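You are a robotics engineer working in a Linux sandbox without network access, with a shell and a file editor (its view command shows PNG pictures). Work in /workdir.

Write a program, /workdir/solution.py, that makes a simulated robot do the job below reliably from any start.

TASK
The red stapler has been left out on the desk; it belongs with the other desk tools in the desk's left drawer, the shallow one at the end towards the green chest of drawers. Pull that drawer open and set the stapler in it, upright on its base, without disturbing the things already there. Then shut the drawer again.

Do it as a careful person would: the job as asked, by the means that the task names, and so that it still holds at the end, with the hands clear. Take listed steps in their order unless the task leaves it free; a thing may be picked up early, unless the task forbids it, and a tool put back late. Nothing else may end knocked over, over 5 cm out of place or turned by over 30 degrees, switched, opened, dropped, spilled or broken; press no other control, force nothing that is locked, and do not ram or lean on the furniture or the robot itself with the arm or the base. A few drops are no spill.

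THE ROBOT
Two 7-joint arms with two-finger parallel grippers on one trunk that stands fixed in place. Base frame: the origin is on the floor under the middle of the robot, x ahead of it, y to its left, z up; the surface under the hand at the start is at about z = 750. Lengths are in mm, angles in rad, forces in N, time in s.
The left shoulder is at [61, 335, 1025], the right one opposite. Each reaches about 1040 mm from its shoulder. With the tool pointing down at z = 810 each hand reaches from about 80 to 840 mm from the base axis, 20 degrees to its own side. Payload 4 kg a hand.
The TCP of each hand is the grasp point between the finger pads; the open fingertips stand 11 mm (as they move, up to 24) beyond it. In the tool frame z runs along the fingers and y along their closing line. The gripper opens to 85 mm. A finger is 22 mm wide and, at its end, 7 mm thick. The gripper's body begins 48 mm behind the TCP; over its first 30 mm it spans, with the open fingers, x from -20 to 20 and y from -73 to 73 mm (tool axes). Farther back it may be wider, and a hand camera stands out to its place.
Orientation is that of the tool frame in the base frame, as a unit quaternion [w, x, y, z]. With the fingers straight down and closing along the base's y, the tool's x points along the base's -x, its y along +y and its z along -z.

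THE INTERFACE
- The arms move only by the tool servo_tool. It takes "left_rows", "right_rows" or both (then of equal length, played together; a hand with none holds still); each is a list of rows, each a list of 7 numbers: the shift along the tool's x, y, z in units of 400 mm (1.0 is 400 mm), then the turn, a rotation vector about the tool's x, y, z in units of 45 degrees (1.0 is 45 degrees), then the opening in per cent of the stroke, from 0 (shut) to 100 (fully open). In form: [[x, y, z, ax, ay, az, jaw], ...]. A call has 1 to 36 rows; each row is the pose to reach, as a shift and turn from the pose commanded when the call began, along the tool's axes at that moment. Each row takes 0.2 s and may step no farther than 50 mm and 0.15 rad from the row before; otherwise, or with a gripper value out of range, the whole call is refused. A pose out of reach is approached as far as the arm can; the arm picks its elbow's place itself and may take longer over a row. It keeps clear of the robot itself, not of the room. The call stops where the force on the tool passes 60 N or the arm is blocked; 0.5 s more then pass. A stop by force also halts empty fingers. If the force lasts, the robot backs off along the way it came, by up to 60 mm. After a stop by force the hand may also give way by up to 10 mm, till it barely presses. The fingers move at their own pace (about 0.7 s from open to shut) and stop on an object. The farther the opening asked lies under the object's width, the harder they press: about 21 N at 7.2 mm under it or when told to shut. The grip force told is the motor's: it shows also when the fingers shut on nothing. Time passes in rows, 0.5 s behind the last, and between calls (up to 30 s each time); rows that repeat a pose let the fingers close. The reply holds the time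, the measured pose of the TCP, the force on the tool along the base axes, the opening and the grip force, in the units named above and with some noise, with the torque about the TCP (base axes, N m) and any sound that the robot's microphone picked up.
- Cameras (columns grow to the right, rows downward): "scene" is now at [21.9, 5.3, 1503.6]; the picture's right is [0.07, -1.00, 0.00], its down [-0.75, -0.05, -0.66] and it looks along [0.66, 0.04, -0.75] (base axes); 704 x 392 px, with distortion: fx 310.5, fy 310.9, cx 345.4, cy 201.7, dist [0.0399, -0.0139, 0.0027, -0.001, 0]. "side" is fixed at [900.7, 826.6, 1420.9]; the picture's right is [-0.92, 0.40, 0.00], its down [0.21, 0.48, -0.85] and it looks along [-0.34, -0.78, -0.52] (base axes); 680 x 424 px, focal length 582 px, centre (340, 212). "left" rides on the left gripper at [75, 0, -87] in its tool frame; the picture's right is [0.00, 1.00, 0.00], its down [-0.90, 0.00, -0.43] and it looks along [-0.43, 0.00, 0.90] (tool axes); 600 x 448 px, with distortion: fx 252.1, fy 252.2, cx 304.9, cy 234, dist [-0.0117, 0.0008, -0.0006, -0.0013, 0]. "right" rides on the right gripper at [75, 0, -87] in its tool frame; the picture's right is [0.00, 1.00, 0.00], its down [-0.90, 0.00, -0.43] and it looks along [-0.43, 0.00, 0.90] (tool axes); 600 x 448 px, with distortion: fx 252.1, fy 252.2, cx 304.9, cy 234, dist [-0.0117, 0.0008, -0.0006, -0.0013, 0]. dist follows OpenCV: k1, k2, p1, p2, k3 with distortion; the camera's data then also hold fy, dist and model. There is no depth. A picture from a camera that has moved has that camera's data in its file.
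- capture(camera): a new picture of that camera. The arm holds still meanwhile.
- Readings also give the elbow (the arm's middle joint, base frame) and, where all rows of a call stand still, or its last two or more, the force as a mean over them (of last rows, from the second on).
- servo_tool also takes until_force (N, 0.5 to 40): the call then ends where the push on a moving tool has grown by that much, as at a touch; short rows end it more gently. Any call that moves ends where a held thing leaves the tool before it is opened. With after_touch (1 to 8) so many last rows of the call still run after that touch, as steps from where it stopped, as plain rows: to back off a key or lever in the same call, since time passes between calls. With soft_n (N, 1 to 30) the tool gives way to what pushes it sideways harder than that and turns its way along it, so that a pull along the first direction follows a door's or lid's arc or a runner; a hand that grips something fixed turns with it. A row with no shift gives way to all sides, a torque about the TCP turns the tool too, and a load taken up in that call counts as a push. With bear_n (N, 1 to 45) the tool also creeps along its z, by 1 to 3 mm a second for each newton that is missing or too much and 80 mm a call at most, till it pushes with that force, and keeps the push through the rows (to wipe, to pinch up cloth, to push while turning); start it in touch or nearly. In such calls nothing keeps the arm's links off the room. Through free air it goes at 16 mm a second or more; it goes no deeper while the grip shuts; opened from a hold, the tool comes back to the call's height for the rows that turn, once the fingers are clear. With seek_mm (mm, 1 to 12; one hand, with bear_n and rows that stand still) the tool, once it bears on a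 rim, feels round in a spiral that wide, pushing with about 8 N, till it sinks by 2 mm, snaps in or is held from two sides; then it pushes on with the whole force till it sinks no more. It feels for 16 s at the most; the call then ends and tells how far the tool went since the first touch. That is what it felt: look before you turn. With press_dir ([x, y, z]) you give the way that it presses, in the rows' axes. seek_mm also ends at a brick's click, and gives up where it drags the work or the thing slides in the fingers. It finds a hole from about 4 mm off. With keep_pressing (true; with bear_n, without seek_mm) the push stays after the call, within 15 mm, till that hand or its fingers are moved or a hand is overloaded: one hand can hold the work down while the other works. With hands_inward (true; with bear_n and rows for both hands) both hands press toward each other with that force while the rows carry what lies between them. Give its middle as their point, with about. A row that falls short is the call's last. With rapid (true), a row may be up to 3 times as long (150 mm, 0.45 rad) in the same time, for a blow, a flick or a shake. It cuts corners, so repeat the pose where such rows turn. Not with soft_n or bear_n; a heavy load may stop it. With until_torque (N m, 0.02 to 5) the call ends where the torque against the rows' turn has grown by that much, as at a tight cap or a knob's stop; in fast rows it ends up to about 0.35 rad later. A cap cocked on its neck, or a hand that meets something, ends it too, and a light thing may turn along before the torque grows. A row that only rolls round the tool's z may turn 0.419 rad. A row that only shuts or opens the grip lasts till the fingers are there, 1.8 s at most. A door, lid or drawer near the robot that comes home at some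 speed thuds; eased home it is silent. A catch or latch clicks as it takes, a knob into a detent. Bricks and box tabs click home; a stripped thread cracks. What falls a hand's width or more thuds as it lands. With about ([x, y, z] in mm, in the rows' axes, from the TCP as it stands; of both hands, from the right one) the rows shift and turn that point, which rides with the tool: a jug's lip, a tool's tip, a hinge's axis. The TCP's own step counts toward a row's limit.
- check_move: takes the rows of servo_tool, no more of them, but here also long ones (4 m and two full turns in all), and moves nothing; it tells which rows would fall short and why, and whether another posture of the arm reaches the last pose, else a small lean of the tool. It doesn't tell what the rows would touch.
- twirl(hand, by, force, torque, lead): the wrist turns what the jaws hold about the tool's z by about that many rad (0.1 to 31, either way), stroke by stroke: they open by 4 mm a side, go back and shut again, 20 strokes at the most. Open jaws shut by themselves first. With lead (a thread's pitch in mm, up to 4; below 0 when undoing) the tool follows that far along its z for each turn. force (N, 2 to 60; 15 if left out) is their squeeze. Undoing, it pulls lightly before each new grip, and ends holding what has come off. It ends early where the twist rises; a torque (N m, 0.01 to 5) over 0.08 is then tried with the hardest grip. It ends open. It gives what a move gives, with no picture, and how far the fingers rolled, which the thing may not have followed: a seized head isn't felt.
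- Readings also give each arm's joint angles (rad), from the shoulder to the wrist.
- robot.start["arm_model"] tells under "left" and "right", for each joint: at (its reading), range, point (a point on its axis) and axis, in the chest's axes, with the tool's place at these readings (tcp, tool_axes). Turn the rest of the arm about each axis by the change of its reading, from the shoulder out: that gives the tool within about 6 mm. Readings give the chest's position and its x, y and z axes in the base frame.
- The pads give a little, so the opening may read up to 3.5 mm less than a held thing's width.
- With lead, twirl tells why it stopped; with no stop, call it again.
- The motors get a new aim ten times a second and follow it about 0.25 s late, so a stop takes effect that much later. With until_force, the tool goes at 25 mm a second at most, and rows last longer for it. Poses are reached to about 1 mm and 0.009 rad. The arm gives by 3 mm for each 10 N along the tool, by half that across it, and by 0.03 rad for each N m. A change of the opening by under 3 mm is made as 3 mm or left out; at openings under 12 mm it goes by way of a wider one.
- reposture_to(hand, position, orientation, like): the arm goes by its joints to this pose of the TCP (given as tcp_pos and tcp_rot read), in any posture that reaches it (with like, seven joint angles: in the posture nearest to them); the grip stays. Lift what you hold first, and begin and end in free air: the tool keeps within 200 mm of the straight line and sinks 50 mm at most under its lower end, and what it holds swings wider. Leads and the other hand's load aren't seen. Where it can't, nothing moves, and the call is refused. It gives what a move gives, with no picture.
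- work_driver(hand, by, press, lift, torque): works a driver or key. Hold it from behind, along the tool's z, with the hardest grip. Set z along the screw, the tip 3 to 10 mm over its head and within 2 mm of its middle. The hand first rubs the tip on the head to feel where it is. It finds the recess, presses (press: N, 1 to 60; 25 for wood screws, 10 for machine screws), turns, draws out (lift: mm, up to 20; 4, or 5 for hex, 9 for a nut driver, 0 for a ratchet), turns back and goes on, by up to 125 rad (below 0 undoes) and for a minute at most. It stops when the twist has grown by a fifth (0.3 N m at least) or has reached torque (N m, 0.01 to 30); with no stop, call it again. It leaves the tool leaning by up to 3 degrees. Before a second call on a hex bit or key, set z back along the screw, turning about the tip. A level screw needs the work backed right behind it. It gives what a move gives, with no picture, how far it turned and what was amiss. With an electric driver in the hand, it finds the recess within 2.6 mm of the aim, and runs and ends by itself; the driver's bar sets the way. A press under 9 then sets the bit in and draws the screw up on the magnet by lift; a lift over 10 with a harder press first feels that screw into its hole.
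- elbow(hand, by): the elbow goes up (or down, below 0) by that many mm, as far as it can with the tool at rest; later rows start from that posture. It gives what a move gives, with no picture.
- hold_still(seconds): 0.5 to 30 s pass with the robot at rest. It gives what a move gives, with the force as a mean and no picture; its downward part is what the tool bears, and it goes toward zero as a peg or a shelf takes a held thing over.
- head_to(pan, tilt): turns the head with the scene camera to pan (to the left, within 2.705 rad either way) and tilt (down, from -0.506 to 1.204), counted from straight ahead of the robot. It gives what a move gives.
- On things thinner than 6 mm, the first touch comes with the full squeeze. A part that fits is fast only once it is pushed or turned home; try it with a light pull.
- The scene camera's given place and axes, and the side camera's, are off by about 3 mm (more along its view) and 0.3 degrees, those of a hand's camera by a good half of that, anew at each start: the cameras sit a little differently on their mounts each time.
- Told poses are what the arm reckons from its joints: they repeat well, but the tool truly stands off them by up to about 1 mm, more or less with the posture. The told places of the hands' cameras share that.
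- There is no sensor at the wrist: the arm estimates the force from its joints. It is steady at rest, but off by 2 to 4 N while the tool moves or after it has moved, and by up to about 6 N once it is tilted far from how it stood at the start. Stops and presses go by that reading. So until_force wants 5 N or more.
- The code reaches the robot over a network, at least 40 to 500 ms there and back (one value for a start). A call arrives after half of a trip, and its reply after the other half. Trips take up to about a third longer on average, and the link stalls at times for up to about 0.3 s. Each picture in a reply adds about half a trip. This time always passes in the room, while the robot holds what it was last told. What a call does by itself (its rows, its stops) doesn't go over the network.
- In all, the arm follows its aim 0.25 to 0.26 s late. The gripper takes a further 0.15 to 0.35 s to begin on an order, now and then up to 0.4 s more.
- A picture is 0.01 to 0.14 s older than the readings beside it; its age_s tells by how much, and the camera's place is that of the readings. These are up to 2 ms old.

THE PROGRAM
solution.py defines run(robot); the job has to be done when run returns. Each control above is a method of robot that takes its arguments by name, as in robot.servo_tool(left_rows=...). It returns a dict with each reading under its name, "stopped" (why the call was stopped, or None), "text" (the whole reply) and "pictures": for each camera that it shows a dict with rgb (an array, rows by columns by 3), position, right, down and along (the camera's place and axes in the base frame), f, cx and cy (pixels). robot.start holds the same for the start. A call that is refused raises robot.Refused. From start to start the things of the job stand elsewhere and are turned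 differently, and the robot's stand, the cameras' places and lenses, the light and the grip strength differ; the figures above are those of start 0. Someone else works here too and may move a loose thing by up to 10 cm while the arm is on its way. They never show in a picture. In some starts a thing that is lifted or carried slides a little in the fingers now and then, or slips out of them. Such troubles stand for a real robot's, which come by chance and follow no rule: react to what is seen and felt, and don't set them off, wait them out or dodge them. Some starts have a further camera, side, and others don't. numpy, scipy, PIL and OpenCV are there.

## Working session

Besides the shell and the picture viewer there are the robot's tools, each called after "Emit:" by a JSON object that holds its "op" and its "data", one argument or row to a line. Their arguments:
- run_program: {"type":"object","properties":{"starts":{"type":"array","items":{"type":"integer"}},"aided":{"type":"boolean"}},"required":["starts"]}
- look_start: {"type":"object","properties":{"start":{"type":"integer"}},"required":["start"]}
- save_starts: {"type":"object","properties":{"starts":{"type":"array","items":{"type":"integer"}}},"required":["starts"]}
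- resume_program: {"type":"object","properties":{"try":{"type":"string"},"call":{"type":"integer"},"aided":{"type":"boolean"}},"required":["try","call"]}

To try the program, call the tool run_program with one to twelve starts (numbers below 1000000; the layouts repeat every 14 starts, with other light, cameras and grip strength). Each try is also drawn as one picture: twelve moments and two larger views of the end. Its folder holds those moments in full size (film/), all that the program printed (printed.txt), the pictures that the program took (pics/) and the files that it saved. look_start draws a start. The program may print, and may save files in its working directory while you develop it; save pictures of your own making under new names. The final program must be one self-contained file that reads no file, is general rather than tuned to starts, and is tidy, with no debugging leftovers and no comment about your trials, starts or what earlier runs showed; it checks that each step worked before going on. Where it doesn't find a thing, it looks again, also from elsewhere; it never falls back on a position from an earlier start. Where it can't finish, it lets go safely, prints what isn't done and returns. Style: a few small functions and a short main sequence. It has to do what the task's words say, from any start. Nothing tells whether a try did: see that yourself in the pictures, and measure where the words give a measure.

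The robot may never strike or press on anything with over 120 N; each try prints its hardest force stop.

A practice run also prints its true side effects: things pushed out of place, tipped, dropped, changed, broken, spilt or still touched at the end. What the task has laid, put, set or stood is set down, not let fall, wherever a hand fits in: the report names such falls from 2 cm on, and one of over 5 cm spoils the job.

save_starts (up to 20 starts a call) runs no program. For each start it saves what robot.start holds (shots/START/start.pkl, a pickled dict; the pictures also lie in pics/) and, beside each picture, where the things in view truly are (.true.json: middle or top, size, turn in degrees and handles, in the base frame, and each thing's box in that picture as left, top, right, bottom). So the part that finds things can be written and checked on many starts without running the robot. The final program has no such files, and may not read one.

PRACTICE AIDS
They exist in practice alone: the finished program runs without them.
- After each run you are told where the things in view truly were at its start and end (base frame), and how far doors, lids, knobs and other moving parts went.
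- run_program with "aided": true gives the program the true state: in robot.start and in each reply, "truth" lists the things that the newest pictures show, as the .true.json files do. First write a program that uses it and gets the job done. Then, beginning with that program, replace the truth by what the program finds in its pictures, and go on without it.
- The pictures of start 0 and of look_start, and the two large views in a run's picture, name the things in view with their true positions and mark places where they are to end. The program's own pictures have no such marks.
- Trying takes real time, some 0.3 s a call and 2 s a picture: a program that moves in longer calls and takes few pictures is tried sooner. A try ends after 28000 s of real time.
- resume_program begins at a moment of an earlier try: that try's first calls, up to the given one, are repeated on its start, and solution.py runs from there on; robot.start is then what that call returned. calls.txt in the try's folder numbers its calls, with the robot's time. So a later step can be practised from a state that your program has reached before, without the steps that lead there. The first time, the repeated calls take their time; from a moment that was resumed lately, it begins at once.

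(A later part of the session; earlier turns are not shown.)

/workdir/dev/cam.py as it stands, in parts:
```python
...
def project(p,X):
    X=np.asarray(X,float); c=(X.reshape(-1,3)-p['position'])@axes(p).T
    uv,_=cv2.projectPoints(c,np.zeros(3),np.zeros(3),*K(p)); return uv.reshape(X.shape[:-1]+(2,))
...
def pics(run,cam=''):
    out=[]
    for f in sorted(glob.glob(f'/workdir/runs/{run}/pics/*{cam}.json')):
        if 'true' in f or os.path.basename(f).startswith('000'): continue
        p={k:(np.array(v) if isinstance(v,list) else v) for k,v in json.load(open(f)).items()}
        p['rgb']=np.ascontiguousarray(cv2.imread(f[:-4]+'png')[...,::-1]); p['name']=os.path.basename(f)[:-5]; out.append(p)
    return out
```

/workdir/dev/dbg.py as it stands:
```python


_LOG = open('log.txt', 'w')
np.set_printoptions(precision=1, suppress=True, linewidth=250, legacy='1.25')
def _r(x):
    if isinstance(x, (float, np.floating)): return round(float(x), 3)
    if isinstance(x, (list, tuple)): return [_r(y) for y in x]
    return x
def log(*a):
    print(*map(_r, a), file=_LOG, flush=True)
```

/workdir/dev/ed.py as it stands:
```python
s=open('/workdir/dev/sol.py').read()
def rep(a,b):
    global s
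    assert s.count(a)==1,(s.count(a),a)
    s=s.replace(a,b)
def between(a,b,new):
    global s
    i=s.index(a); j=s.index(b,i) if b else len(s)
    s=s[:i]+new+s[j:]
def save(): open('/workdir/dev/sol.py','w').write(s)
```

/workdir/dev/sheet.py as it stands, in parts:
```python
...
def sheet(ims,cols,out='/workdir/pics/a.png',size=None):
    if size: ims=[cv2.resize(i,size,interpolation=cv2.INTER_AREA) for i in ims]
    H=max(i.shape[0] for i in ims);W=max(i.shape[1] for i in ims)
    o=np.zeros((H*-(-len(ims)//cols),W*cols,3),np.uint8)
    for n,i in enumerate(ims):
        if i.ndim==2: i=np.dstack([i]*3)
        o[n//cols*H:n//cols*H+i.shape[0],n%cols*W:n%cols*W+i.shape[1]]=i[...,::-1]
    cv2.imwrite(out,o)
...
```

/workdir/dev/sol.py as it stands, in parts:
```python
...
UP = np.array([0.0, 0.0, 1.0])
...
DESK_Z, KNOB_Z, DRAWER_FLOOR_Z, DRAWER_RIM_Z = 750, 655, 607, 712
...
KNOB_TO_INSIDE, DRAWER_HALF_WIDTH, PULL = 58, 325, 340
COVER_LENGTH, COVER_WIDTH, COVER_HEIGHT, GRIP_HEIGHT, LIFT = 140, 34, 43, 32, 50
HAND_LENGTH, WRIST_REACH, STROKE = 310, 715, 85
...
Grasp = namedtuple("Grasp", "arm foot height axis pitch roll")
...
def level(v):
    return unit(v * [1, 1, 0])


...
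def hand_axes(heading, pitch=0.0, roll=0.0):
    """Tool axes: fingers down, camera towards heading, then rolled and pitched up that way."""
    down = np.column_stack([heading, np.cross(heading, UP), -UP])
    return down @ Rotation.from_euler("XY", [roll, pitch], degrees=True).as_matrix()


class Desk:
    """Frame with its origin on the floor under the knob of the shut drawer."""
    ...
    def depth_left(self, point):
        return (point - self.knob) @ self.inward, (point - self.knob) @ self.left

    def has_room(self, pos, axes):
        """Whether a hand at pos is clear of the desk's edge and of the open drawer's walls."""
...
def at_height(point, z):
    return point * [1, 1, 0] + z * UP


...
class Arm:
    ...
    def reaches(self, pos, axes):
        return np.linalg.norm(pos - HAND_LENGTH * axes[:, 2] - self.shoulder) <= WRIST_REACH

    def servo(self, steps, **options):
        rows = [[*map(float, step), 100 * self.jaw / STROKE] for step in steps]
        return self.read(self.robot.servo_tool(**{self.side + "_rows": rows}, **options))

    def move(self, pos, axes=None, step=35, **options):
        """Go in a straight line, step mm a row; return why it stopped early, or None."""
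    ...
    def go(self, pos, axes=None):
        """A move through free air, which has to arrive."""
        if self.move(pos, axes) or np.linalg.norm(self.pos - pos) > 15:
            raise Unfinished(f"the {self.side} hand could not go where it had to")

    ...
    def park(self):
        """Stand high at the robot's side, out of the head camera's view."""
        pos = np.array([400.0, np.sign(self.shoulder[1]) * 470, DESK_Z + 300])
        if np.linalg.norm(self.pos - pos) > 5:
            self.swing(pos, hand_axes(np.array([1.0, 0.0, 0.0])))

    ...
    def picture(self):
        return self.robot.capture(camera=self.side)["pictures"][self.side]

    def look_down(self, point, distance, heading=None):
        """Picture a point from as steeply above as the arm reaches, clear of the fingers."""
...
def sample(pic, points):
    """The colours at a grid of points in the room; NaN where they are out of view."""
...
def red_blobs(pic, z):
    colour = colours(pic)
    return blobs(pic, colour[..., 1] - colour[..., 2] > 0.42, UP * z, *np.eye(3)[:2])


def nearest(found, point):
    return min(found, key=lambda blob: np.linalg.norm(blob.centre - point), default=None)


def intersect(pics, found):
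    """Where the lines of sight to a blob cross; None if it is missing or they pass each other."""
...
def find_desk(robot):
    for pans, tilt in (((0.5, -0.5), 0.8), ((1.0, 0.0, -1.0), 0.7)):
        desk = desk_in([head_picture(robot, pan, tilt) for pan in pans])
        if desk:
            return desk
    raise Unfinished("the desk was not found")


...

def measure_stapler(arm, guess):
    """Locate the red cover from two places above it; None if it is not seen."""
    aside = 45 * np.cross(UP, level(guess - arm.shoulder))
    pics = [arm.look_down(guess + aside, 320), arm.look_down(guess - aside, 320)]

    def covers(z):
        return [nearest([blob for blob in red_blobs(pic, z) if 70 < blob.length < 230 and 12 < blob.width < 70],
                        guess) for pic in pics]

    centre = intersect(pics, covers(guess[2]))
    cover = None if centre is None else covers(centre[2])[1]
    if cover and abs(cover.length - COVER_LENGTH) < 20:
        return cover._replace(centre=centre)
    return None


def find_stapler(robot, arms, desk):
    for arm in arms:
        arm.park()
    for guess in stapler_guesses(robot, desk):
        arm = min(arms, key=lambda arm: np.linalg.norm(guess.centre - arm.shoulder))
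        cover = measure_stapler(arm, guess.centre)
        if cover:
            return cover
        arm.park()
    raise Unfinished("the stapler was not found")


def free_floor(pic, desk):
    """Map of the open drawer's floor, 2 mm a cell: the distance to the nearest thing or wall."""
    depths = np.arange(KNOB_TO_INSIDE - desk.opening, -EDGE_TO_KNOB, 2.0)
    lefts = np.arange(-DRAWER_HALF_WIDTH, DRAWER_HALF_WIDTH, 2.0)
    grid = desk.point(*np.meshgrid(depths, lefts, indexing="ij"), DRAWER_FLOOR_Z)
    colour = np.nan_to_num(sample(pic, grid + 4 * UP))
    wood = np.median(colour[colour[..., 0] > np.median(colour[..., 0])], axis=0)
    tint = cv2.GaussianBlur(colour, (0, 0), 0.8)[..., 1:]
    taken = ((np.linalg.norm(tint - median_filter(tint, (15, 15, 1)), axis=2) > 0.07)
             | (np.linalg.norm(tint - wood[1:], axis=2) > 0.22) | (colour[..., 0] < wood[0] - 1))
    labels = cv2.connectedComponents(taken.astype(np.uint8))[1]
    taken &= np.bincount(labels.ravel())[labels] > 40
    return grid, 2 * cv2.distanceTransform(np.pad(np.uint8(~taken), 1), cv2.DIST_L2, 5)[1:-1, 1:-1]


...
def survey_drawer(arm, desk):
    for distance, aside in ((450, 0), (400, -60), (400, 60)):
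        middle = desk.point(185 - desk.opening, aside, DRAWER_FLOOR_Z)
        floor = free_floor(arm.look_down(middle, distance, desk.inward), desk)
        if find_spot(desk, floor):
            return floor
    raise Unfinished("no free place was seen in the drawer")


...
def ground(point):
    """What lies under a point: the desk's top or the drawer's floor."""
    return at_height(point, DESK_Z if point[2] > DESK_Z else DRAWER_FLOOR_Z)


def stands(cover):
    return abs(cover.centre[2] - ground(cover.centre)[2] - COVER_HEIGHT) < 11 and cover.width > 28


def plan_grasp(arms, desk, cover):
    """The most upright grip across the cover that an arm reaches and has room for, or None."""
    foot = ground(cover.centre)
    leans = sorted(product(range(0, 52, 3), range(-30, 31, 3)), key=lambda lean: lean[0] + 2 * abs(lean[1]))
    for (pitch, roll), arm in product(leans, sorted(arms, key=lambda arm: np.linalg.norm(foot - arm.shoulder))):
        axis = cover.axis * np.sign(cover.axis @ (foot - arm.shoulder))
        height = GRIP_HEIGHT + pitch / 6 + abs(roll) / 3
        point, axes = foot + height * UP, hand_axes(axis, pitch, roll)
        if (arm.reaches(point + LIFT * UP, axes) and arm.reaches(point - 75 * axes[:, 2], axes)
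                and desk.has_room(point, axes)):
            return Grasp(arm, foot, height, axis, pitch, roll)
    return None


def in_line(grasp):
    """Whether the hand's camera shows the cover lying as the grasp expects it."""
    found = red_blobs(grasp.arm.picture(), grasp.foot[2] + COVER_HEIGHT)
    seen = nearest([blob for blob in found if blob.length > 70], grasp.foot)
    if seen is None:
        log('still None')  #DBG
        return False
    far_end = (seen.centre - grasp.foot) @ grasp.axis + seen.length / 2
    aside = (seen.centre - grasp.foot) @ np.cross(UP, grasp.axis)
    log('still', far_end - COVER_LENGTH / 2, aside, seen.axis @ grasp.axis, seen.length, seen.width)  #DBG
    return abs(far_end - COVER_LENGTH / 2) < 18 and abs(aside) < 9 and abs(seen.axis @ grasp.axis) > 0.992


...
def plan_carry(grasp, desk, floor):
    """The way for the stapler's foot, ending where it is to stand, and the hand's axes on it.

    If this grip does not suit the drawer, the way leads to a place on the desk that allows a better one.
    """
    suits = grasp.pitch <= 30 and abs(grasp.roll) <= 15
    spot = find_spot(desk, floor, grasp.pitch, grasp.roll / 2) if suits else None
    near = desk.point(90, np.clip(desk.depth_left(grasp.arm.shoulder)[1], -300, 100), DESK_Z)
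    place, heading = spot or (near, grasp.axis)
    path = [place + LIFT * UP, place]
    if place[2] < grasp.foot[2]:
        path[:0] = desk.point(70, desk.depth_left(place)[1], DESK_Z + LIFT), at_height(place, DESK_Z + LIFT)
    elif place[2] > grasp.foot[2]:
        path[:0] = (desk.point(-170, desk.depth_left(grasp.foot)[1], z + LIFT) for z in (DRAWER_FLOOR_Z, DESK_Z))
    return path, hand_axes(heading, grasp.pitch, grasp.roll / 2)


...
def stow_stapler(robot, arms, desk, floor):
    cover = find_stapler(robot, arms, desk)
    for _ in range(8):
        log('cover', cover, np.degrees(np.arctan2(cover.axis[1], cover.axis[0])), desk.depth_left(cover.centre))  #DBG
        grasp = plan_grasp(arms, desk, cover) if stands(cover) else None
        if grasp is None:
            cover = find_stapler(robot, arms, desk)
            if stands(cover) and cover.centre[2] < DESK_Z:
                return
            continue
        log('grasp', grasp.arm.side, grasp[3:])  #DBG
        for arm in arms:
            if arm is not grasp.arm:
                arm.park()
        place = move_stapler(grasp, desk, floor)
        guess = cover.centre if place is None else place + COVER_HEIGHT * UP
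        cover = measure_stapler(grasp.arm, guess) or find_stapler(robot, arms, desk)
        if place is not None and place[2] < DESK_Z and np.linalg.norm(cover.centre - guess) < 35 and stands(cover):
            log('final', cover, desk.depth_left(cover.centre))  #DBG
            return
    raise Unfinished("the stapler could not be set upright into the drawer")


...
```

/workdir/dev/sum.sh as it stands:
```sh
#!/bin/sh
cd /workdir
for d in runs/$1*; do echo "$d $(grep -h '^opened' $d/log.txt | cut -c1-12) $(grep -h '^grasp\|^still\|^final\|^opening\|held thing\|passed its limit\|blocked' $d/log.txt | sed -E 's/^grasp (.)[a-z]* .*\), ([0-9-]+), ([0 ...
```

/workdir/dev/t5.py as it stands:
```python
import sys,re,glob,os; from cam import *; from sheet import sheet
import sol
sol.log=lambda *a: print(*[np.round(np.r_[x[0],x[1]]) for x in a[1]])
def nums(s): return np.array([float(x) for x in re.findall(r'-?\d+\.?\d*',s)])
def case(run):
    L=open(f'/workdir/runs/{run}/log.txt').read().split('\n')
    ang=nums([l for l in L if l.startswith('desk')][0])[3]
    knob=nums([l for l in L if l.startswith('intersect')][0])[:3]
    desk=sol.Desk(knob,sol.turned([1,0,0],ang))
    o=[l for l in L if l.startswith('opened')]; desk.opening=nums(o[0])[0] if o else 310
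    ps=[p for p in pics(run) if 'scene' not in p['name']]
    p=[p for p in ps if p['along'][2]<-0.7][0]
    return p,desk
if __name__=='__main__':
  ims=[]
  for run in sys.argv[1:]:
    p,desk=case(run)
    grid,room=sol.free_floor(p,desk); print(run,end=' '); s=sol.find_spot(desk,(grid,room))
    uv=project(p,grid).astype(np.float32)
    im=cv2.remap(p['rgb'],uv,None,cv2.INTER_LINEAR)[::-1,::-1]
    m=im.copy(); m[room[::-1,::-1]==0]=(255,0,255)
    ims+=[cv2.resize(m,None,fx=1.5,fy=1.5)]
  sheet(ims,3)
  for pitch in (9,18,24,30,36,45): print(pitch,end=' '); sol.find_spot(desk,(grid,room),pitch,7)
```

Emit:
{"op": "run_program", "data": {
  "starts": [8,14,21,28,29,30,32,33,35,36,38,40]
}}

```text
start 8: the program ran to its end; ended at 162 s after 93 calls; force stops 0; side effects: stapler tipped; picture: runs/009_start8/film.png
truly, at the start (base frame, mm): desk left drawer middle [964.0, -246.0, 633.0], slid to 0.0 (shut 0.0, open 380.0); stapler middle [837.0, -358.0, 766.0], turned -112.0 degrees; stapler arm middle [837.0, -359.0, 791.0], turned to -0.0 degrees (shut 0.0, open 9.0)
truly, at the end (base frame, mm): desk left drawer middle [725.0, -7.0, 633.0], slid to 336.9 (shut 0.0, open 380.0); stapler middle [873.0, -354.0, 769.0], turned -102.0 degrees; desk left drawer top [769.0, -51.0, 607.0], turned -135.0 degrees; stapler arm middle [897.0, -361.0, 768.0], turned to -0.0 degrees (shut 0.0, open 9.0); index card middle [842.0, -615.0, 750.0], its own corners [[856.0, -542.0, 750.0], [771.0, -637.0, 750.0], [827.0, -688.0, 750.0], [912.0, -593.0, 750.0]], 100% lying open; pen middle [674.0, -660.0, 755.0], turned -65.0 degrees; hole punch lever middle [676.0, -243.0, 665.0], turned to -0.0 degrees (shut 0.0, open 16.0); sponge middle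 [1075.0, -580.0, 766.0]; rubber stamp middle [957.0, -702.0, 789.0], turned -135.0 degrees; hole punch middle [684.0, -250.0, 626.0], turned -135.0 degrees; pencil middle [646.0, -716.0, 754.0], turned -53.0 degrees
truly, parts that move: desk left drawer slides from 0 (shut) to 380 (open) mm: 0 at the start, 0 to 336.9 on the way, 336.9 at the end; stapler arm turns from 0 (shut) to 9 (open) degrees: -0 at the start, -0 to 0.4 on the way, -0 at the end; notebook cover turns from 0 (shut) to 175 (open) degrees: -0 at the start, -0 to -0 on the way, -0 at the end; hole punch lever turns from 0 (shut) to 16 (open) degrees: -0 at the start, -0 to -0 on the way, -0 at the end
Stopped, as the stapler could not be set upright into the drawer. Not done: set the stapler in it, shut the drawer.

start 14: the program ran to its end; ended at 173 s after 85 calls; force stops 0; side effects: none; picture: runs/009_start14/film.png
truly, at the start (base frame, mm): desk left drawer middle [893.0, -175.0, 633.0], slid to 0.0 (shut 0.0, open 380.0); stapler middle [788.0, -326.0, 766.0], turned -144.0 degrees; stapler arm middle [787.0, -327.0, 791.0], turned to -0.0 degrees (shut 0.0, open 9.0)
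truly, at the end (base frame, mm): desk left drawer middle [893.0, -175.0, 633.0], slid to 0.0 (shut 0.0, open 380.0); stapler middle [700.0, -320.0, 623.0], turned 134.0 degrees; pen middle [598.0, -633.0, 755.0], turned -65.0 degrees; stapler arm middle [699.0, -319.0, 648.0], turned to -0.0 degrees (shut 0.0, open 9.0); pencil middle [569.0, -689.0, 754.0], turned -53.0 degrees; coaster middle [488.0, -742.0, 753.0], turned -135.0 degrees
truly, parts that move: desk left drawer slides from 0 (shut) to 380 (open) mm: 0 at the start, 0 to 336.6 on the way, 0 at the end; stapler arm turns from 0 (shut) to 9 (open) degrees: -0 at the start, -0 to -0 on the way, -0 at the end; notebook cover turns from 0 (shut) to 175 (open) degrees: -0 at the start, -0 to -0 on the way, -0 at the end; hole punch lever turns from 0 (shut) to 16 (open) degrees: -0 at the start, -0 to -0 on the way, -0 at the end
The stapler stands in the drawer, and the drawer is shut.

start 21: the program ran to its end; ended at 188 s after 93 calls; force stops 0; side effects: none; picture: runs/009_start21/film.png
truly, at the start (base frame, mm): desk left drawer middle [964.0, -246.0, 633.0], slid to 0.0 (shut 0.0, open 380.0); stapler middle [748.0, -175.0, 766.0], turned 45.0 degrees; stapler arm middle [749.0, -174.0, 791.0], turned to -0.0 degrees (shut 0.0, open 9.0); pen middle [716.0, -656.0, 755.0], turned -65.0 degrees
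truly, at the end (base frame, mm): desk left drawer middle [964.0, -246.0, 633.0], slid to -0.0 (shut 0.0, open 380.0); stapler middle [770.0, -389.0, 623.0], turned -45.0 degrees; stapler arm middle [771.0, -390.0, 648.0], turned to -0.0 degrees (shut 0.0, open 9.0)
truly, parts that move: desk left drawer slides from 0 (shut) to 380 (open) mm: 0 at the start, 0 to 334.1 on the way, -0 at the end; stapler arm turns from 0 (shut) to 9 (open) degrees: -0 at the start, -0 to -0 on the way, -0 at the end; notebook cover turns from 0 (shut) to 175 (open) degrees: -0 at the start, -0 to -0 on the way, -0 at the end; hole punch lever turns from 0 (shut) to 16 (open) degrees: -0 at the start, -0 to -0 on the way, -0 at the end
Stopped, as the drawer could not be shut. Not done: shut the drawer.

start 28: the program ran to its end; ended at 149 s after 72 calls; force stops 0; side effects: none; picture: runs/009_start28/film.png
truly, at the start (base frame, mm): desk left drawer middle [893.0, -175.0, 633.0], slid to 0.0 (shut 0.0, open 380.0); stapler middle [788.0, -326.0, 766.0], turned -144.0 degrees; stapler arm middle [787.0, -327.0, 791.0], turned to -0.0 degrees (shut 0.0, open 9.0); pen middle [598.0, -633.0, 755.0], turned -65.0 degrees; index card middle [771.0, -544.0, 750.0], its own corners [[785.0, -472.0, 750.0], [700.0, -566.0, 750.0], [756.0, -617.0, 750.0], [841.0, -523.0, 750.0]], 100% lying open
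truly, at the end (base frame, mm): desk left drawer middle [893.0, -175.0, 633.0], slid to 0.0 (shut 0.0, open 380.0); stapler middle [701.0, -319.0, 623.0], turned 135.0 degrees; pen middle [598.0, -633.0, 755.0], turned -65.0 degrees; stapler arm middle [700.0, -318.0, 648.0], turned to -0.0 degrees (shut 0.0, open 9.0); pencil middle [569.0, -689.0, 754.0], turned -53.0 degrees; coaster middle [488.0, -742.0, 753.0], turned -135.0 degrees
truly, parts that move: desk left drawer slides from 0 (shut) to 380 (open) mm: 0 at the start, 0 to 339.1 on the way, 0 at the end; stapler arm turns from 0 (shut) to 9 (open) degrees: -0 at the start, -0 to 7.8 on the way, -0 at the end; notebook cover turns from 0 (shut) to 175 (open) degrees: -0 at the start, -0 to -0 on the way, -0 at the end; hole punch lever turns from 0 (shut) to 16 (open) degrees: -0 at the start, -0 to -0 on the way, -0 at the end
The stapler stands in the drawer, and the drawer is shut.

start 29: the program ran to its end; ended at 164 s after 77 calls; force stops 0; side effects: none; picture: runs/009_start29/film.png
truly, at the start (base frame, mm): desk left drawer middle [964.0, -246.0, 633.0], slid to 0.0 (shut 0.0, open 380.0); stapler middle [784.0, -199.0, 766.0], turned -148.0 degrees; stapler arm middle [783.0, -199.0, 791.0], turned to -0.0 degrees (shut 0.0, open 9.0)
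truly, at the end (base frame, mm): desk left drawer middle [964.0, -246.0, 633.0], slid to 0.0 (shut 0.0, open 380.0); stapler middle [772.0, -389.0, 623.0], turned 135.0 degrees; stapler arm middle [771.0, -388.0, 648.0], turned to -0.0 degrees (shut 0.0, open 9.0)
truly, parts that move: desk left drawer slides from 0 (shut) to 380 (open) mm: 0 at the start, 0 to 337.6 on the way, 0 at the end; stapler arm turns from 0 (shut) to 9 (open) degrees: -0 at the start, -0 to -0 on the way, -0 at the end; notebook cover turns from 0 (shut) to 175 (open) degrees: -0 at the start, -0 to -0 on the way, -0 at the end; hole punch lever turns from 0 (shut) to 16 (open) degrees: -0 at the start, -0 to -0 on the way, -0 at the end
The stapler stands in the drawer, and the drawer is shut.

start 30: the program ran to its end; ended at 200 s after 93 calls; force stops 0; side effects: stapler tipped; stapler was let fall 3 cm into its place; picture: runs/009_start30/film.png
truly, at the start (base frame, mm): desk left drawer middle [928.0, -210.0, 633.0], slid to 0.0 (shut 0.0, open 380.0); stapler middle [806.0, -147.0, 766.0], turned -48.0 degrees; stapler arm middle [807.0, -148.0, 791.0], turned to -0.0 degrees (shut 0.0, open 9.0)
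truly, at the end (base frame, mm): desk left drawer middle [690.0, 28.0, 633.0], slid to 337.1 (shut 0.0, open 380.0); stapler middle [810.0, -125.0, 769.0], turned -37.0 degrees; desk left drawer top [734.0, -16.0, 607.0], turned -135.0 degrees; stapler arm middle [826.0, -106.0, 768.0], turned to -0.0 degrees (shut 0.0, open 9.0); hole punch lever middle [641.0, -207.0, 665.0], turned to -0.0 degrees (shut 0.0, open 16.0); hole punch middle [648.0, -214.0, 626.0], turned -135.0 degrees; crayon middle [705.0, -45.0, 611.0], turned -35.0 degrees; crayon middle [726.0, 5.0, 611.0], turned -50.0 degrees
truly, parts that move: desk left drawer slides from 0 (shut) to 380 (open) mm: 0 at the start, 0 to 337.1 on the way, 337.1 at the end; stapler arm turns from 0 (shut) to 9 (open) degrees: -0 at the start, -0 to 0.5 on the way, -0 at the end; notebook cover turns from 0 (shut) to 175 (open) degrees: -0 at the start, -0 to -0 on the way, -0 at the end; hole punch lever turns from 0 (shut) to 16 (open) degrees: -0 at the start, -0 to -0 on the way, -0 at the end
Stopped, as the stapler could not be set upright into the drawer. Not done: set the stapler in it, shut the drawer.

start 32: the program ran to its end; ended at 180 s after 88 calls; force stops 0; side effects: none; picture: runs/009_start32/film.png
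truly, at the start (base frame, mm): desk left drawer middle [964.0, -175.0, 633.0], slid to 0.0 (shut 0.0, open 380.0); stapler middle [922.0, -8.0, 766.0], turned -176.0 degrees
truly, at the end (base frame, mm): desk left drawer middle [964.0, -175.0, 633.0], slid to 0.0 (shut 0.0, open 380.0); stapler middle [783.0, -289.0, 623.0], turned 134.0 degrees; stapler arm middle [782.0, -288.0, 648.0], turned to -0.0 degrees (shut 0.0, open 9.0); pen middle [673.0, -628.0, 755.0], turned -65.0 degrees; coaster middle [559.0, -742.0, 753.0], turned -135.0 degrees; pencil middle [645.0, -684.0, 754.0], turned -53.0 degrees
truly, parts that move: desk left drawer slides from 0 (shut) to 380 (open) mm: 0 at the start, 0 to 338.2 on the way, 0 at the end; stapler arm turns from 0 (shut) to 9 (open) degrees: -0 at the start, -0 to 8.1 on the way, -0 at the end; notebook cover turns from 0 (shut) to 175 (open) degrees: -0 at the start, -0 to -0 on the way, -0 at the end; hole punch lever turns from 0 (shut) to 16 (open) degrees: -0 at the start, -0 to -0 on the way, -0 at the end; desk right drawer slides from 0 (shut) to 380 (open) mm: 0 at the start, 0 to 0 on the way, 0 at the end
The stapler stands in the drawer, and the drawer is shut.

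start 33: the program ran to its end; ended at 152 s after 71 calls; force stops 0; side effects: none; picture: runs/009_start33/film.png
truly, at the start (base frame, mm): desk left drawer middle [964.0, -246.0, 633.0], slid to 0.0 (shut 0.0, open 380.0); stapler middle [693.0, -328.0, 766.0], turned -165.0 degrees; stapler arm middle [692.0, -328.0, 791.0], turned to -0.0 degrees (shut 0.0, open 9.0); pen middle [708.0, -664.0, 755.0], turned -65.0 degrees
truly, at the end (base frame, mm): desk left drawer middle [964.0, -246.0, 633.0], slid to 0.0 (shut 0.0, open 380.0); stapler middle [766.0, -387.0, 623.0], turned 133.0 degrees; stapler arm middle [765.0, -386.0, 648.0], turned to -0.0 degrees (shut 0.0, open 9.0)
truly, parts that move: desk left drawer slides from 0 (shut) to 380 (open) mm: 0 at the start, 0 to 337.1 on the way, 0 at the end; stapler arm turns from 0 (shut) to 9 (open) degrees: -0 at the start, -0 to -0 on the way, -0 at the end; notebook cover turns from 0 (shut) to 175 (open) degrees: -0 at the start, -0 to -0 on the way, -0 at the end; hole punch lever turns from 0 (shut) to 16 (open) degrees: -0 at the start, -0 to -0 on the way, -0 at the end
The stapler stands in the drawer, and the drawer is shut.

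start 35: the program ran to its end; ended at 138 s after 62 calls; force stops 0; side effects: none; picture: runs/009_start35/film.png
truly, at the start (base frame, mm): desk left drawer middle [964.0, -246.0, 633.0], slid to 0.0 (shut 0.0, open 380.0); stapler middle [748.0, -175.0, 766.0], turned 45.0 degrees; stapler arm middle [749.0, -174.0, 791.0], turned to -0.0 degrees (shut 0.0, open 9.0)
truly, at the end (base frame, mm): desk left drawer middle [964.0, -246.0, 633.0], slid to 0.0 (shut 0.0, open 380.0); stapler middle [769.0, -388.0, 623.0], turned -45.0 degrees; stapler arm middle [770.0, -389.0, 648.0], turned to -0.0 degrees (shut 0.0, open 9.0)
truly, parts that move: desk left drawer slides from 0 (shut) to 380 (open) mm: 0 at the start, 0 to 334.7 on the way, 0 at the end; stapler arm turns from 0 (shut) to 9 (open) degrees: -0 at the start, -0 to 0.1 on the way, -0 at the end; notebook cover turns from 0 (shut) to 175 (open) degrees: -0 at the start, -0 to -0 on the way, -0 at the end; hole punch lever turns from 0 (shut) to 16 (open) degrees: -0 at the start, -0 to -0 on the way, -0 at the end
The stapler stands in the drawer, and the drawer is shut.

start 36: the program ran to its end; ended at 162 s after 62 calls; force stops 0; side effects: none; picture: runs/009_start36/film.png
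truly, at the start (base frame, mm): desk left drawer middle [964.0, -246.0, 633.0], slid to 0.0 (shut 0.0, open 380.0); stapler middle [837.0, -358.0, 766.0], turned -112.0 degrees; stapler arm middle [837.0, -359.0, 791.0], turned to -0.0 degrees (shut 0.0, open 9.0); pen middle [674.0, -660.0, 755.0], turned -65.0 degrees
truly, at the end (base frame, mm): desk left drawer middle [964.0, -246.0, 633.0], slid to 0.0 (shut 0.0, open 380.0); stapler middle [776.0, -385.0, 623.0], turned 135.0 degrees; stapler arm middle [775.0, -384.0, 648.0], turned to -0.0 degrees (shut 0.0, open 9.0); pen middle [674.0, -660.0, 755.0], turned -65.0 degrees
truly, parts that move: desk left drawer slides from 0 (shut) to 380 (open) mm: 0 at the start, 0 to 337.3 on the way, 0 at the end; stapler arm turns from 0 (shut) to 9 (open) degrees: -0 at the start, -0 to 1.5 on the way, -0 at the end; notebook cover turns from 0 (shut) to 175 (open) degrees: -0 at the start, -0 to -0 on the way, -0 at the end; hole punch lever turns from 0 (shut) to 16 (open) degrees: -0 at the start, -0 to -0 on the way, -0 at the end
The stapler stands in the drawer, and the drawer is shut.

start 38: the program ran to its end; ended at 155 s after 62 calls; force stops 0; side effects: none; picture: runs/009_start38/film.png
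truly, at the start (base frame, mm): desk left drawer middle [928.0, -140.0, 633.0], slid to 0.0 (shut 0.0, open 380.0); stapler middle [798.0, -44.0, 766.0], turned -145.0 degrees; stapler arm middle [797.0, -45.0, 791.0], turned to -0.0 degrees (shut 0.0, open 9.0)
truly, at the end (base frame, mm): desk left drawer middle [928.0, -140.0, 633.0], slid to 0.0 (shut 0.0, open 380.0); stapler middle [745.0, -248.0, 623.0], turned 135.0 degrees; stapler arm middle [744.0, -247.0, 648.0], turned to -0.0 degrees (shut 0.0, open 9.0); pen middle [627.0, -603.0, 755.0], turned -65.0 degrees; coaster middle [523.0, -707.0, 753.0], turned -135.0 degrees; pencil middle [599.0, -660.0, 754.0], turned -53.0 degrees
truly, parts that move: desk left drawer slides from 0 (shut) to 380 (open) mm: 0 at the start, 0 to 337.6 on the way, 0 at the end; stapler arm turns from 0 (shut) to 9 (open) degrees: -0 at the start, -0 to -0 on the way, -0 at the end; notebook cover turns from 0 (shut) to 175 (open) degrees: -0 at the start, -0 to -0 on the way, -0 at the end; hole punch lever turns from 0 (shut) to 16 (open) degrees: -0 at the start, -0 to -0 on the way, -0 at the end
The stapler stands in the drawer, and the drawer is shut.

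start 40: the program ran to its end; ended at 167 s after 82 calls; force stops 0; side effects: none; picture: runs/009_start40/film.png
truly, at the start (base frame, mm): desk left drawer middle [955.0, 157.0, 633.0], slid to 0.0 (shut 0.0, open 380.0); stapler middle [830.0, -215.0, 766.0], turned -11.0 degrees; stapler arm middle [831.0, -215.0, 791.0], turned to -0.0 degrees (shut 0.0, open 9.0)
truly, at the end (base frame, mm): desk left drawer middle [955.0, 157.0, 633.0], slid to 0.0 (shut 0.0, open 380.0); stapler middle [920.0, -71.0, 623.0], turned 0.0 degrees; stapler arm middle [922.0, -71.0, 648.0], turned to -0.0 degrees (shut 0.0, open 9.0)
truly, parts that move: desk left drawer slides from 0 (shut) to 380 (open) mm: 0 at the start, 0 to 335.4 on the way, 0 at the end; stapler arm turns from 0 (shut) to 9 (open) degrees: -0 at the start, -0 to -0 on the way, -0 at the end; notebook cover turns from 0 (shut) to 175 (open) degrees: -0 at the start, -0 to -0 on the way, -0 at the end; hole punch lever turns from 0 (shut) to 16 (open) degrees: -0 at the start, -0 to -0 on the way, -0 at the end; desk right drawer slides from 0 (shut) to 380 (open) mm: 0 at the start, 0 to 0 on the way, 0 at the end
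Stopped, as the drawer could not be shut. Not done: shut the drawer.
```

```bash
cd /workdir && dev/sum.sh 009
```

```text
runs/009_start14 opened 339.3 Gr(6,0) s(-1,-0) s(-2,-0) LOST[461.1 -81.4 689. ] Gr(0,0) s(-3,0) s(-3,0) F(-160,-238) o-0.9  z=639.6 
runs/009_start21 opened 339.5 Gr(3,0) s(0,-0) Gr(0,0) s(1,0) s(1,-0) F(-161,-235) o4.95 o4.41 o3.95  z=676.9 Stopped, as the drawer could not be shut. Not done: shut the drawer.
runs/009_start28 opened 339.4 Gr(9,0) s(-1,0) Gr(0,0) s(-2,0) s(-2,-0) F(-160,-232) o-0.8  z=638.5 
runs/009_start29 opened 339.5 Gr(9,0) s(-0,-0) s(-0,-0) LOST[ 783.7 -197.1  834.3] Gr(9,0) s(-0,0) s(-0,-0) F(-160,-234) o1.80  z=647.3 
runs/009_start30 opened 339.2 Gr(0,15) s(-0,-0) s(0,-0) LOST[ 806.9 -151.4  835.6]  z= Stopped, as the stapler could not be set upright into the drawer. Not done: set the stapler in it, shut the drawer.
runs/009_start32 opened 339.2 Gr(45,0) s(4,0) s(6,-0) Gr(0,0) s(-1,-0) Gr(0,0) s(-1,-0) s(-1,-0) F(-169,-211) o-0.7  z=639.6 
runs/009_start33 opened 339.9 Gr(0,0) s(43,43) Gr(0,0) s(-1,-0) s(-2,-1) F(-159,-238) o0.43  z=638.7 
runs/009_start35 opened 339.0 Gr(3,0) s(0,-0) s(1,-0) F(-161,-235) o-0.5  z=640.2 
runs/009_start36 opened 339.2 Gr(0,-15) s(-4,-1) s(-4,-2) F(-162,-231) o-0.2  z=646.2 
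runs/009_start38 opened 338.6 Gr(18,0) s(1,-0) s(1,-0) F(-173,-205) o-0.2  z=641.7 
runs/009_start40 opened 339.7 Gr(15,0) s(-0,0) s(0,-0) F(-159,-225) o3.38 o4.07 o3.82  z=640.6 Stopped, as the drawer could not be shut. Not done: shut the drawer.
runs/009_start8 opened 338.6 Gr(0,-15) s(-1,-2) s(-1,-4) LOST[ 835.1 -358.7  836.2]  z= Stopped, as the stapler could not be set upright into the drawer. Not done: set the stapler in it, shut the drawer.
```

```bash
cd /workdir && for s in 8 30; do sed -n '/^grasp/,$p' runs/009_start$s/log.txt | sed -E 's/ q \[[^]]*\]//' | cut -c1-150 | head -n 17 | grep -v ' w 5[56]\| w 75'; done; grep -h -A12 '^spots' runs/009_start21/log.txt | tail -n 13 | sed -E 's/ q \[[^]]*\]//' | cut -c1-110 | head -n 8; cd dev; python - <<'EOF'
from cam import *; from sheet import sheet
ps=pics('009_start8','right')[4:7]+pics('009_start30','right')[4:7]
for p in ps: cv2.putText(p['rgb'],p['name'],(5,25),0,.8,(0,255,0),2)
sheet([p['rgb'] for p in ps],3)
EOF
```

```text
grasp right [array([0.4, 0.9, 0. ]), 0, -15]
still -1.608 -2.333 1.0 137.668 39.775
still -1.551 -4.322 1.0 138.288 41.675
right [ 836.6 -357.6  788.7] w 36.8 F [1.5, -0.9, 2.3] t 84.5 None []
right [ 835.1 -358.7  836.2] w 25.9 F [0.5, 0.3, 1.2] t 86.3 stopped in row 5 (right hand): the held thing left the tool; the commanded pose is now th
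intersect [ 900.2 -363.2  774.7] [0.298, 0.298] [[131.154, 20.813], [129.913, 20.001]]
cover [array([ 900.2, -363.2,  774.7]), array([0.3, 0.9, 0. ]), 138.991, 21.399] 71.117 [254.709, -129.374]
grasp right [array([ 0.7, -0.7, -0. ]), 0, 15]
still -0.228 -0.967 -0.999 150.798 35.759
still 0.247 -0.217 -1.0 135.559 38.905
right [ 808.2 -148.7  788.6] w 36.4 F [1.5, 3.1, 2.5] t 98.0 None []
right [ 806.9 -151.4  835.6] w 0.0 F [1.5, 0.9, -1.5] t 100.2 stopped in row 5 (right hand): the held thing left the tool; the commanded pose is now t
intersect [ 831.3 -106.6  772.9] [0.148, 0.148] [[130.0, 19.037], [129.201, 18.273]]
cover [array([ 831.3, -106.6,  772.9]), array([-0.7,  0.7,  0. ]), 137.494, 19.445] 136.753 [73.644, 4.801]
spots [[49.6, [-157.55, -235.0]], [37.931, [-109.55, -209.0]], [37.6, [-109.55, -195.0]]]
right [ 699.6 -312.8  832.8] w 35.5 F [1.9, -0.4, -3.5] t 105.8 None []
right [ 537.2 -153.7  831.6] w 35.5 F [0.3, 0.0, -2.5] t 108.9 None []
right [ 536.4 -153.8  689.1] w 35.5 F [0.4, -0.7, -3.0] t 111.2 None []
right [ 536.2 -152.6  678.8] w 35.5 F [0.8, -0.3, -4.0] t 112.9 stopped in row 5 (right hand): the force on th
right [ 536.4 -153.1  676.9] w 35.5 F [0.7, 0.3, -2.5] t 114.1 stopped in row 2 (right hand): the force on the
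right [ 536.5 -153.2  677. ] w 56.2 F [0.9, 0.3, -0.6] t 116.1 None []
right [ 536.1 -153.8  732.5] w 56.2 F [0.6, -1.0, -1.0] t 117.2 None []
```

View /workdir/pics/a.png

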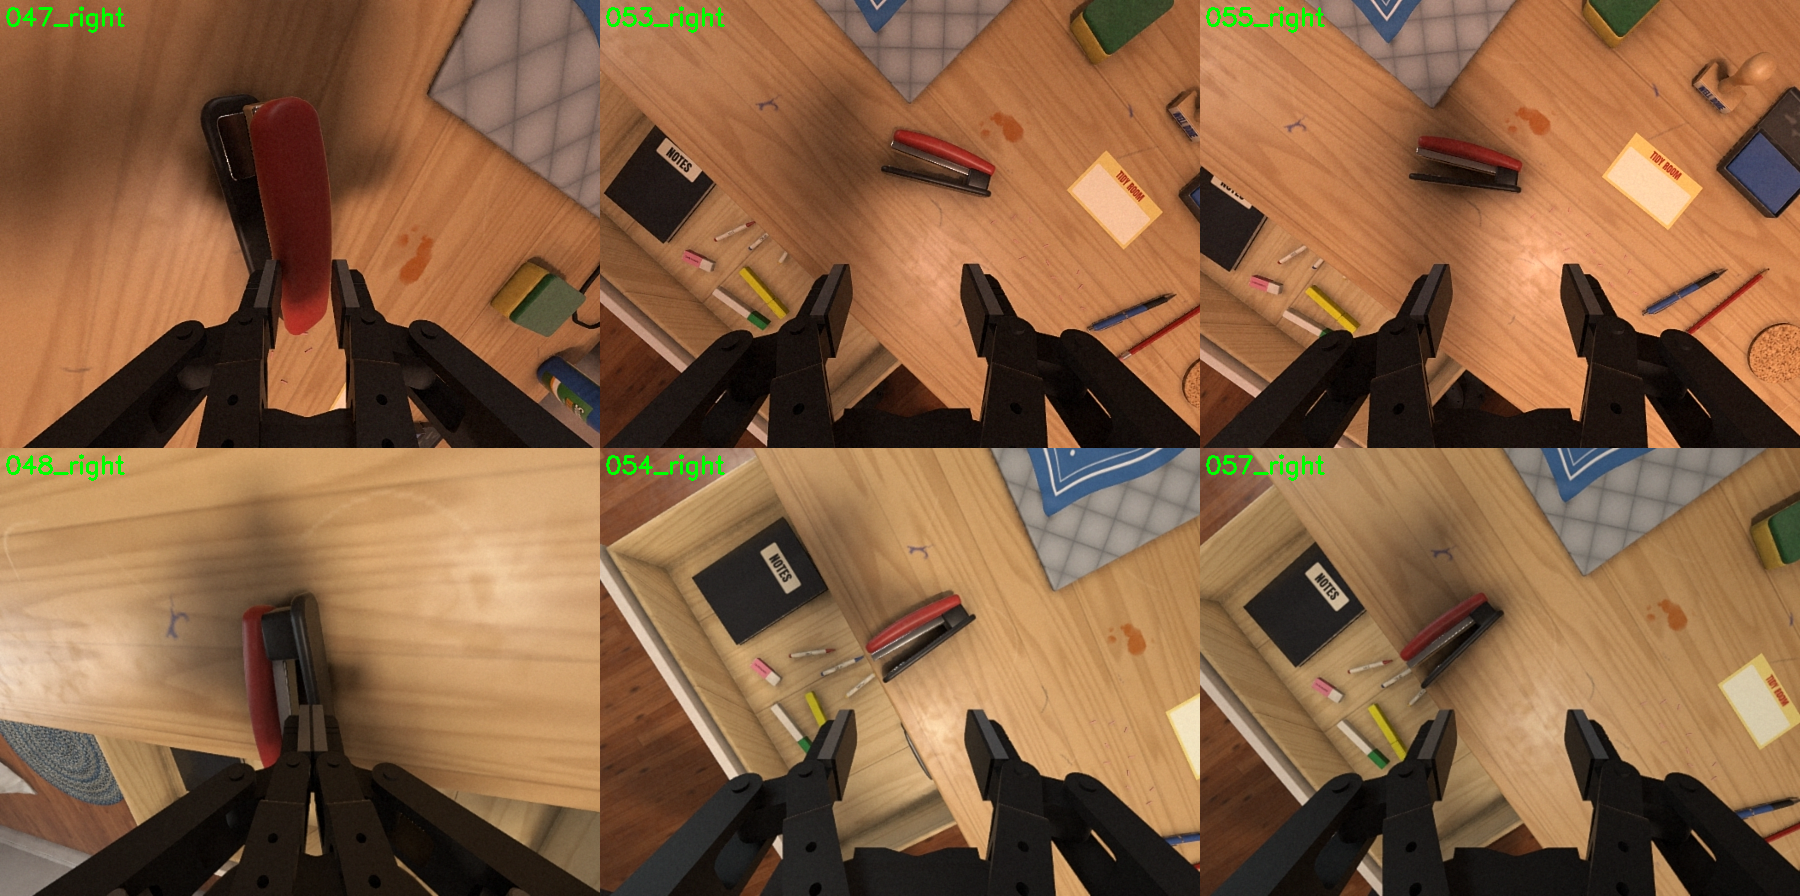

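```bash
cd /workdir/dev; python t5.py 009_start32 009_start38 009_start40 | head -n 3; cp ../pics/a.png ../pics/b.png; python - <<'EOF'
from cam import *; from sheet import sheet
import t5
def low(run): return min(pics(run,'right'),key=lambda p:p['position'][2] if p['along'][2]<-.5 else 1e9)
ps=[low('009_start21'),low('009_start35'),t5.case('009_start38')[0]]
for p in ps: cv2.putText(p['rgb'],p['name'],(5,25),0,.8,(0,255,0),2)
sheet([p['rgb'] for p in ps],3)
a=cv2.imread('../pics/a.png'); b=cv2.imread('../pics/b.png'); b=cv2.resize(b,(1800,b.shape[0]*1800//b.shape[1]))
cv2.imwrite('../pics/a.png',np.vstack([a,b]))
EOF
```

```text
009_start32 [  33. -171. -209.] [  23. -109. -161.] [  23. -109. -161.]
009_start38 [  32. -173. -209.] [  23. -111. -159.] [  23. -111. -159.]
009_start40 [  48. -158. -227.] [  37. -110. -213.] [  33. -110. -195.]
```

View /workdir/pics/a.png

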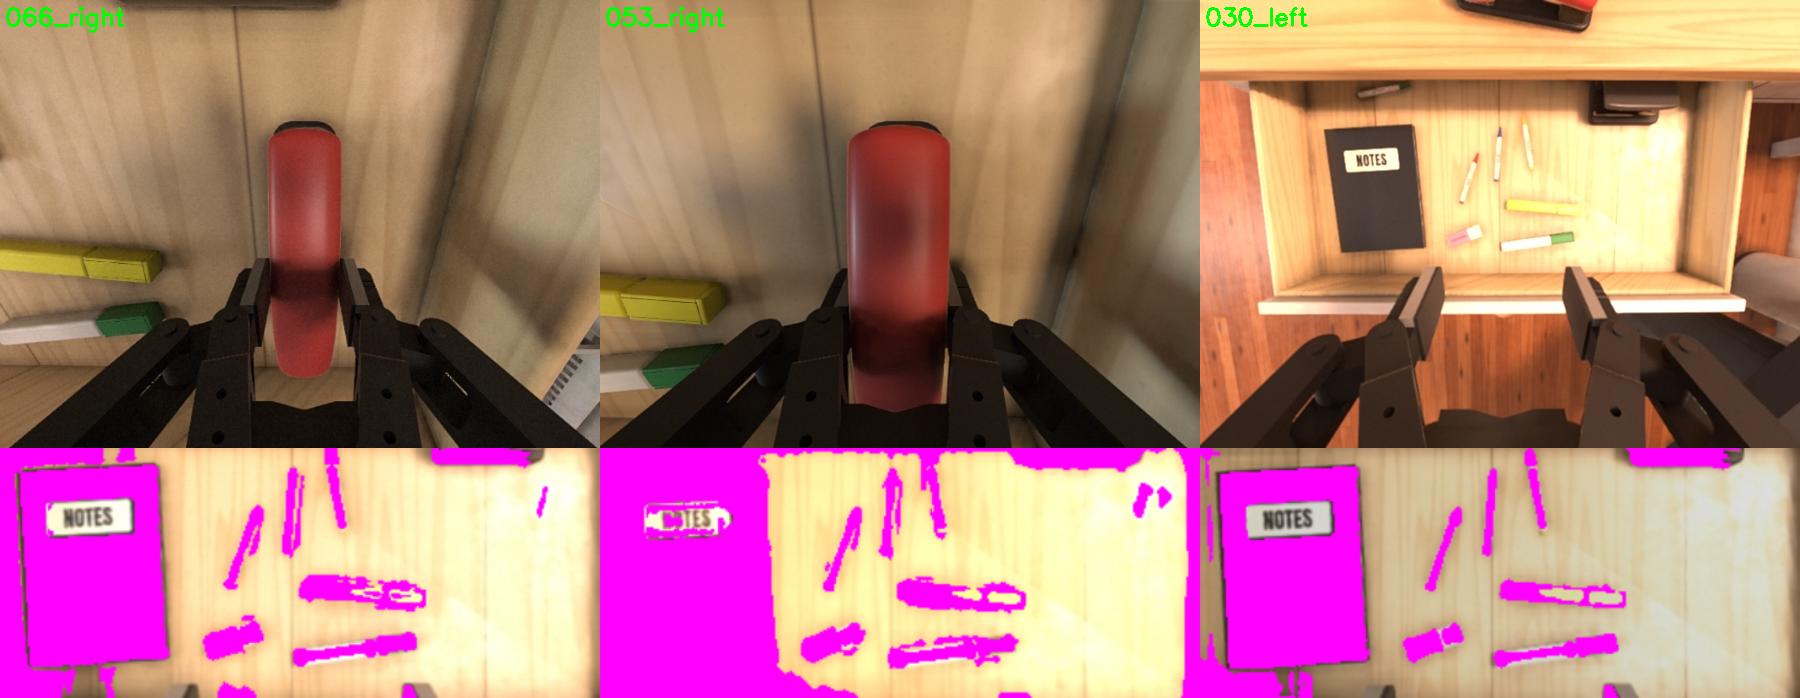

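```bash
cd /workdir/dev && python - <<'EOF'
from ed import *
rep('COVER_LENGTH, COVER_WIDTH, COVER_HEIGHT, GRIP_HEIGHT, LIFT = 140, 34, 43, 32, 50','''COVER_LENGTH, COVER_WIDTH, COVER_HEIGHT, BASE_WIDTH, BASE_THICKNESS = 140, 34, 43, 38, 8
GRIP_HEIGHT, LIFT, FINGERTIP = 32, 20, 24''')
rep('np.bincount(labels.ravel())[labels] > 40','np.bincount(labels.ravel())[labels] > 70')
rep('''    for distance, aside in ((450, 0), (400, -60), (400, 60)):
        middle = desk.point(185 - desk.opening, aside, DRAWER_FLOOR_Z)
''','''    for depth, aside, distance in ((185, 0, 450), (150, -150, 330), (150, 150, 330)):
        middle = desk.point(depth - desk.opening, aside, DRAWER_FLOOR_Z)
''')
between('def measure_stapler','def find_stapler','''def measure_stapler(arm, guess):
    """Locate the red cover from two places above it, with its darker side to the left; None if not seen."""
    aside = 45 * np.cross(UP, level(guess - arm.shoulder))
    pics = [arm.look_down(guess + aside, 320), arm.look_down(guess - aside, 320)]

    def covers(z):
        return [nearest([blob for blob in red_blobs(pic, z) if 70 < blob.length < 230 and 10 < blob.width < 70],
                        guess) for pic in pics]

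    def brightness_left_of(axis):
        strip = Desk(centre, axis).point(*np.meshgrid(np.arange(-40, 41, 5), np.arange(30, 45, 2)), centre[2])
        return sum(np.nanmean(sample(pic, strip)[..., 0]) for pic in pics)

    centre = intersect(pics, covers(guess[2]))
    cover = None if centre is None else covers(centre[2])[1]
    if cover and abs(cover.length - COVER_LENGTH) < 20:
        return cover._replace(centre=centre, axis=min(cover.axis, -cover.axis, key=brightness_left_of))
    return None


''')
between('def plan_grasp','def in_line','''def plan_grasp(arms, desk, foot, axis):
    """The most upright pose across axis that an arm reaches and has room for, or None."""
    leans = sorted(product(range(0, 52, 3), range(-30, 31, 3)), key=lambda lean: lean[0] + 8 * abs(lean[1]))
    for (pitch, roll), arm in product(leans, sorted(arms, key=lambda arm: np.linalg.norm(foot - arm.shoulder))):
        heading = axis * np.sign(axis @ (foot - arm.shoulder))
        height = GRIP_HEIGHT + pitch / 6 + abs(roll) / 3
        point, axes = foot + height * UP, hand_axes(heading, pitch, roll)
        if (arm.reaches(point + LIFT * UP, axes) and arm.reaches(point - 75 * axes[:, 2], axes)
                and desk.has_room(point, axes)):
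            return Grasp(arm, foot, height, heading, pitch, roll)
    return None


def stand_up(grasp, cover):
    """Tip the stapler from its side onto its base, with the fingertips on the base's upper edge."""
    arm, axes, out = grasp.arm, hand_axes(grasp.axis, grasp.pitch, grasp.roll), np.cross(UP, cover.axis)
    edge = ground(cover.centre) + (COVER_HEIGHT - 2) * out + BASE_WIDTH * UP - FINGERTIP * axes[:, 2]
    arm.jaw = 0
    arm.go(at_height(edge, DESK_Z + 110), axes)
    arm.go(edge + 25 * UP)
    arm.move(edge - 8 * UP, step=3, until_force=6)
    log('touch', arm.pos - edge)  #DBG
    arm.picture()  #DBG
    angles = np.radians(np.arange(-12, 49, 4))
    arc = BASE_WIDTH * (np.outer(np.sin(angles), out) + np.outer(np.cos(angles), UP))
    arm.servo(np.c_[(arc - arc[0] - 2 * UP) @ arm.axes / 400, np.zeros((len(arc), 3))])
    arm.picture()  #DBG
    arm.move(arm.pos + 25 * out, step=8)
    arm.jaw = 56
    arm.go(at_height(arm.pos, DESK_Z + 110))


''')
rep('''    path = [place + LIFT * UP, place]
    if place[2] < grasp.foot[2]:
        path[:0] = desk.point(70, desk.depth_left(place)[1], DESK_Z + LIFT), at_height(place, DESK_Z + LIFT)
''','''    path = [place + LIFT * UP, place]
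    if place[2] < grasp.foot[2]:
        over_edge = desk.point(70, desk.depth_left(place)[1], DESK_Z + LIFT), at_height(place, DESK_Z + LIFT)
        path = [*over_edge, place + 45 * UP, place]
''')
rep("grasp = plan_grasp(arms, desk, cover) if stands(cover) else None","grasp = plan_grasp(arms, desk, ground(cover.centre), cover.axis) if stands(cover) else None")
save()
EOF
cat > harness_tip.py <<'EOF'

def run(robot):
    arms = [Arm(robot, side) for side in ("left", "right")]
    for arm in arms:
        arm.park()
    desk = find_desk(robot)
    cover = find_stapler(robot, arms, desk)
    for n in range(4):
        if stands(cover):
            side = np.cross(UP, cover.axis)
            side *= np.sign(side @ desk.inward + 1e-3) * (1 if n % 2 == 0 or desk.depth_left(cover.centre)[0] < 130 else -1)
            if abs(side @ desk.inward) < .4: side = np.cross(UP, cover.axis) * np.sign(np.cross(UP, cover.axis) @ desk.left) * (-1) ** n
            g = plan_grasp(arms, desk, ground(cover.centre) + 10 * side, cover.axis)
            for a in arms:
                if a is not g.arm: a.park()
            arm, axes = g.arm, hand_axes(g.axis, g.pitch, g.roll)
            p = ground(cover.centre) + 44 * UP - 24 * axes[:, 2]
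            arm.jaw = 0
            arm.go(p - 45 * side + 60 * UP, axes); arm.go(p - 45 * side)
            arm.move(p + 22 * side, step=5); arm.jaw = 56; arm.go(arm.pos + 80 * UP)
            cover = measure_stapler(arm, cover.centre + 40 * side) or find_stapler(robot, arms, desk)
            print('knocked', not stands(cover), np.round(cover.centre), round(cover.width), 'side ok', np.cross(UP, cover.axis) @ side < 0)
            if stands(cover): continue
        g = plan_grasp(arms, desk, ground(cover.centre) + 60 * np.cross(UP, cover.axis), cover.axis)
        for a in arms:
            if a is not g.arm: a.park()
        stand_up(g, cover)
        cover = measure_stapler(g.arm, cover.centre + 60 * np.cross(UP, cover.axis)) or find_stapler(robot, arms, desk)
        print('  righted', stands(cover), g.arm.side, g.pitch, g.roll, np.round(cover.centre), round(cover.width))
EOF
cd .. && cat dev/sol.py dev/dbg.py dev/harness_tip.py > solution.py
```

```text
(no output)
```

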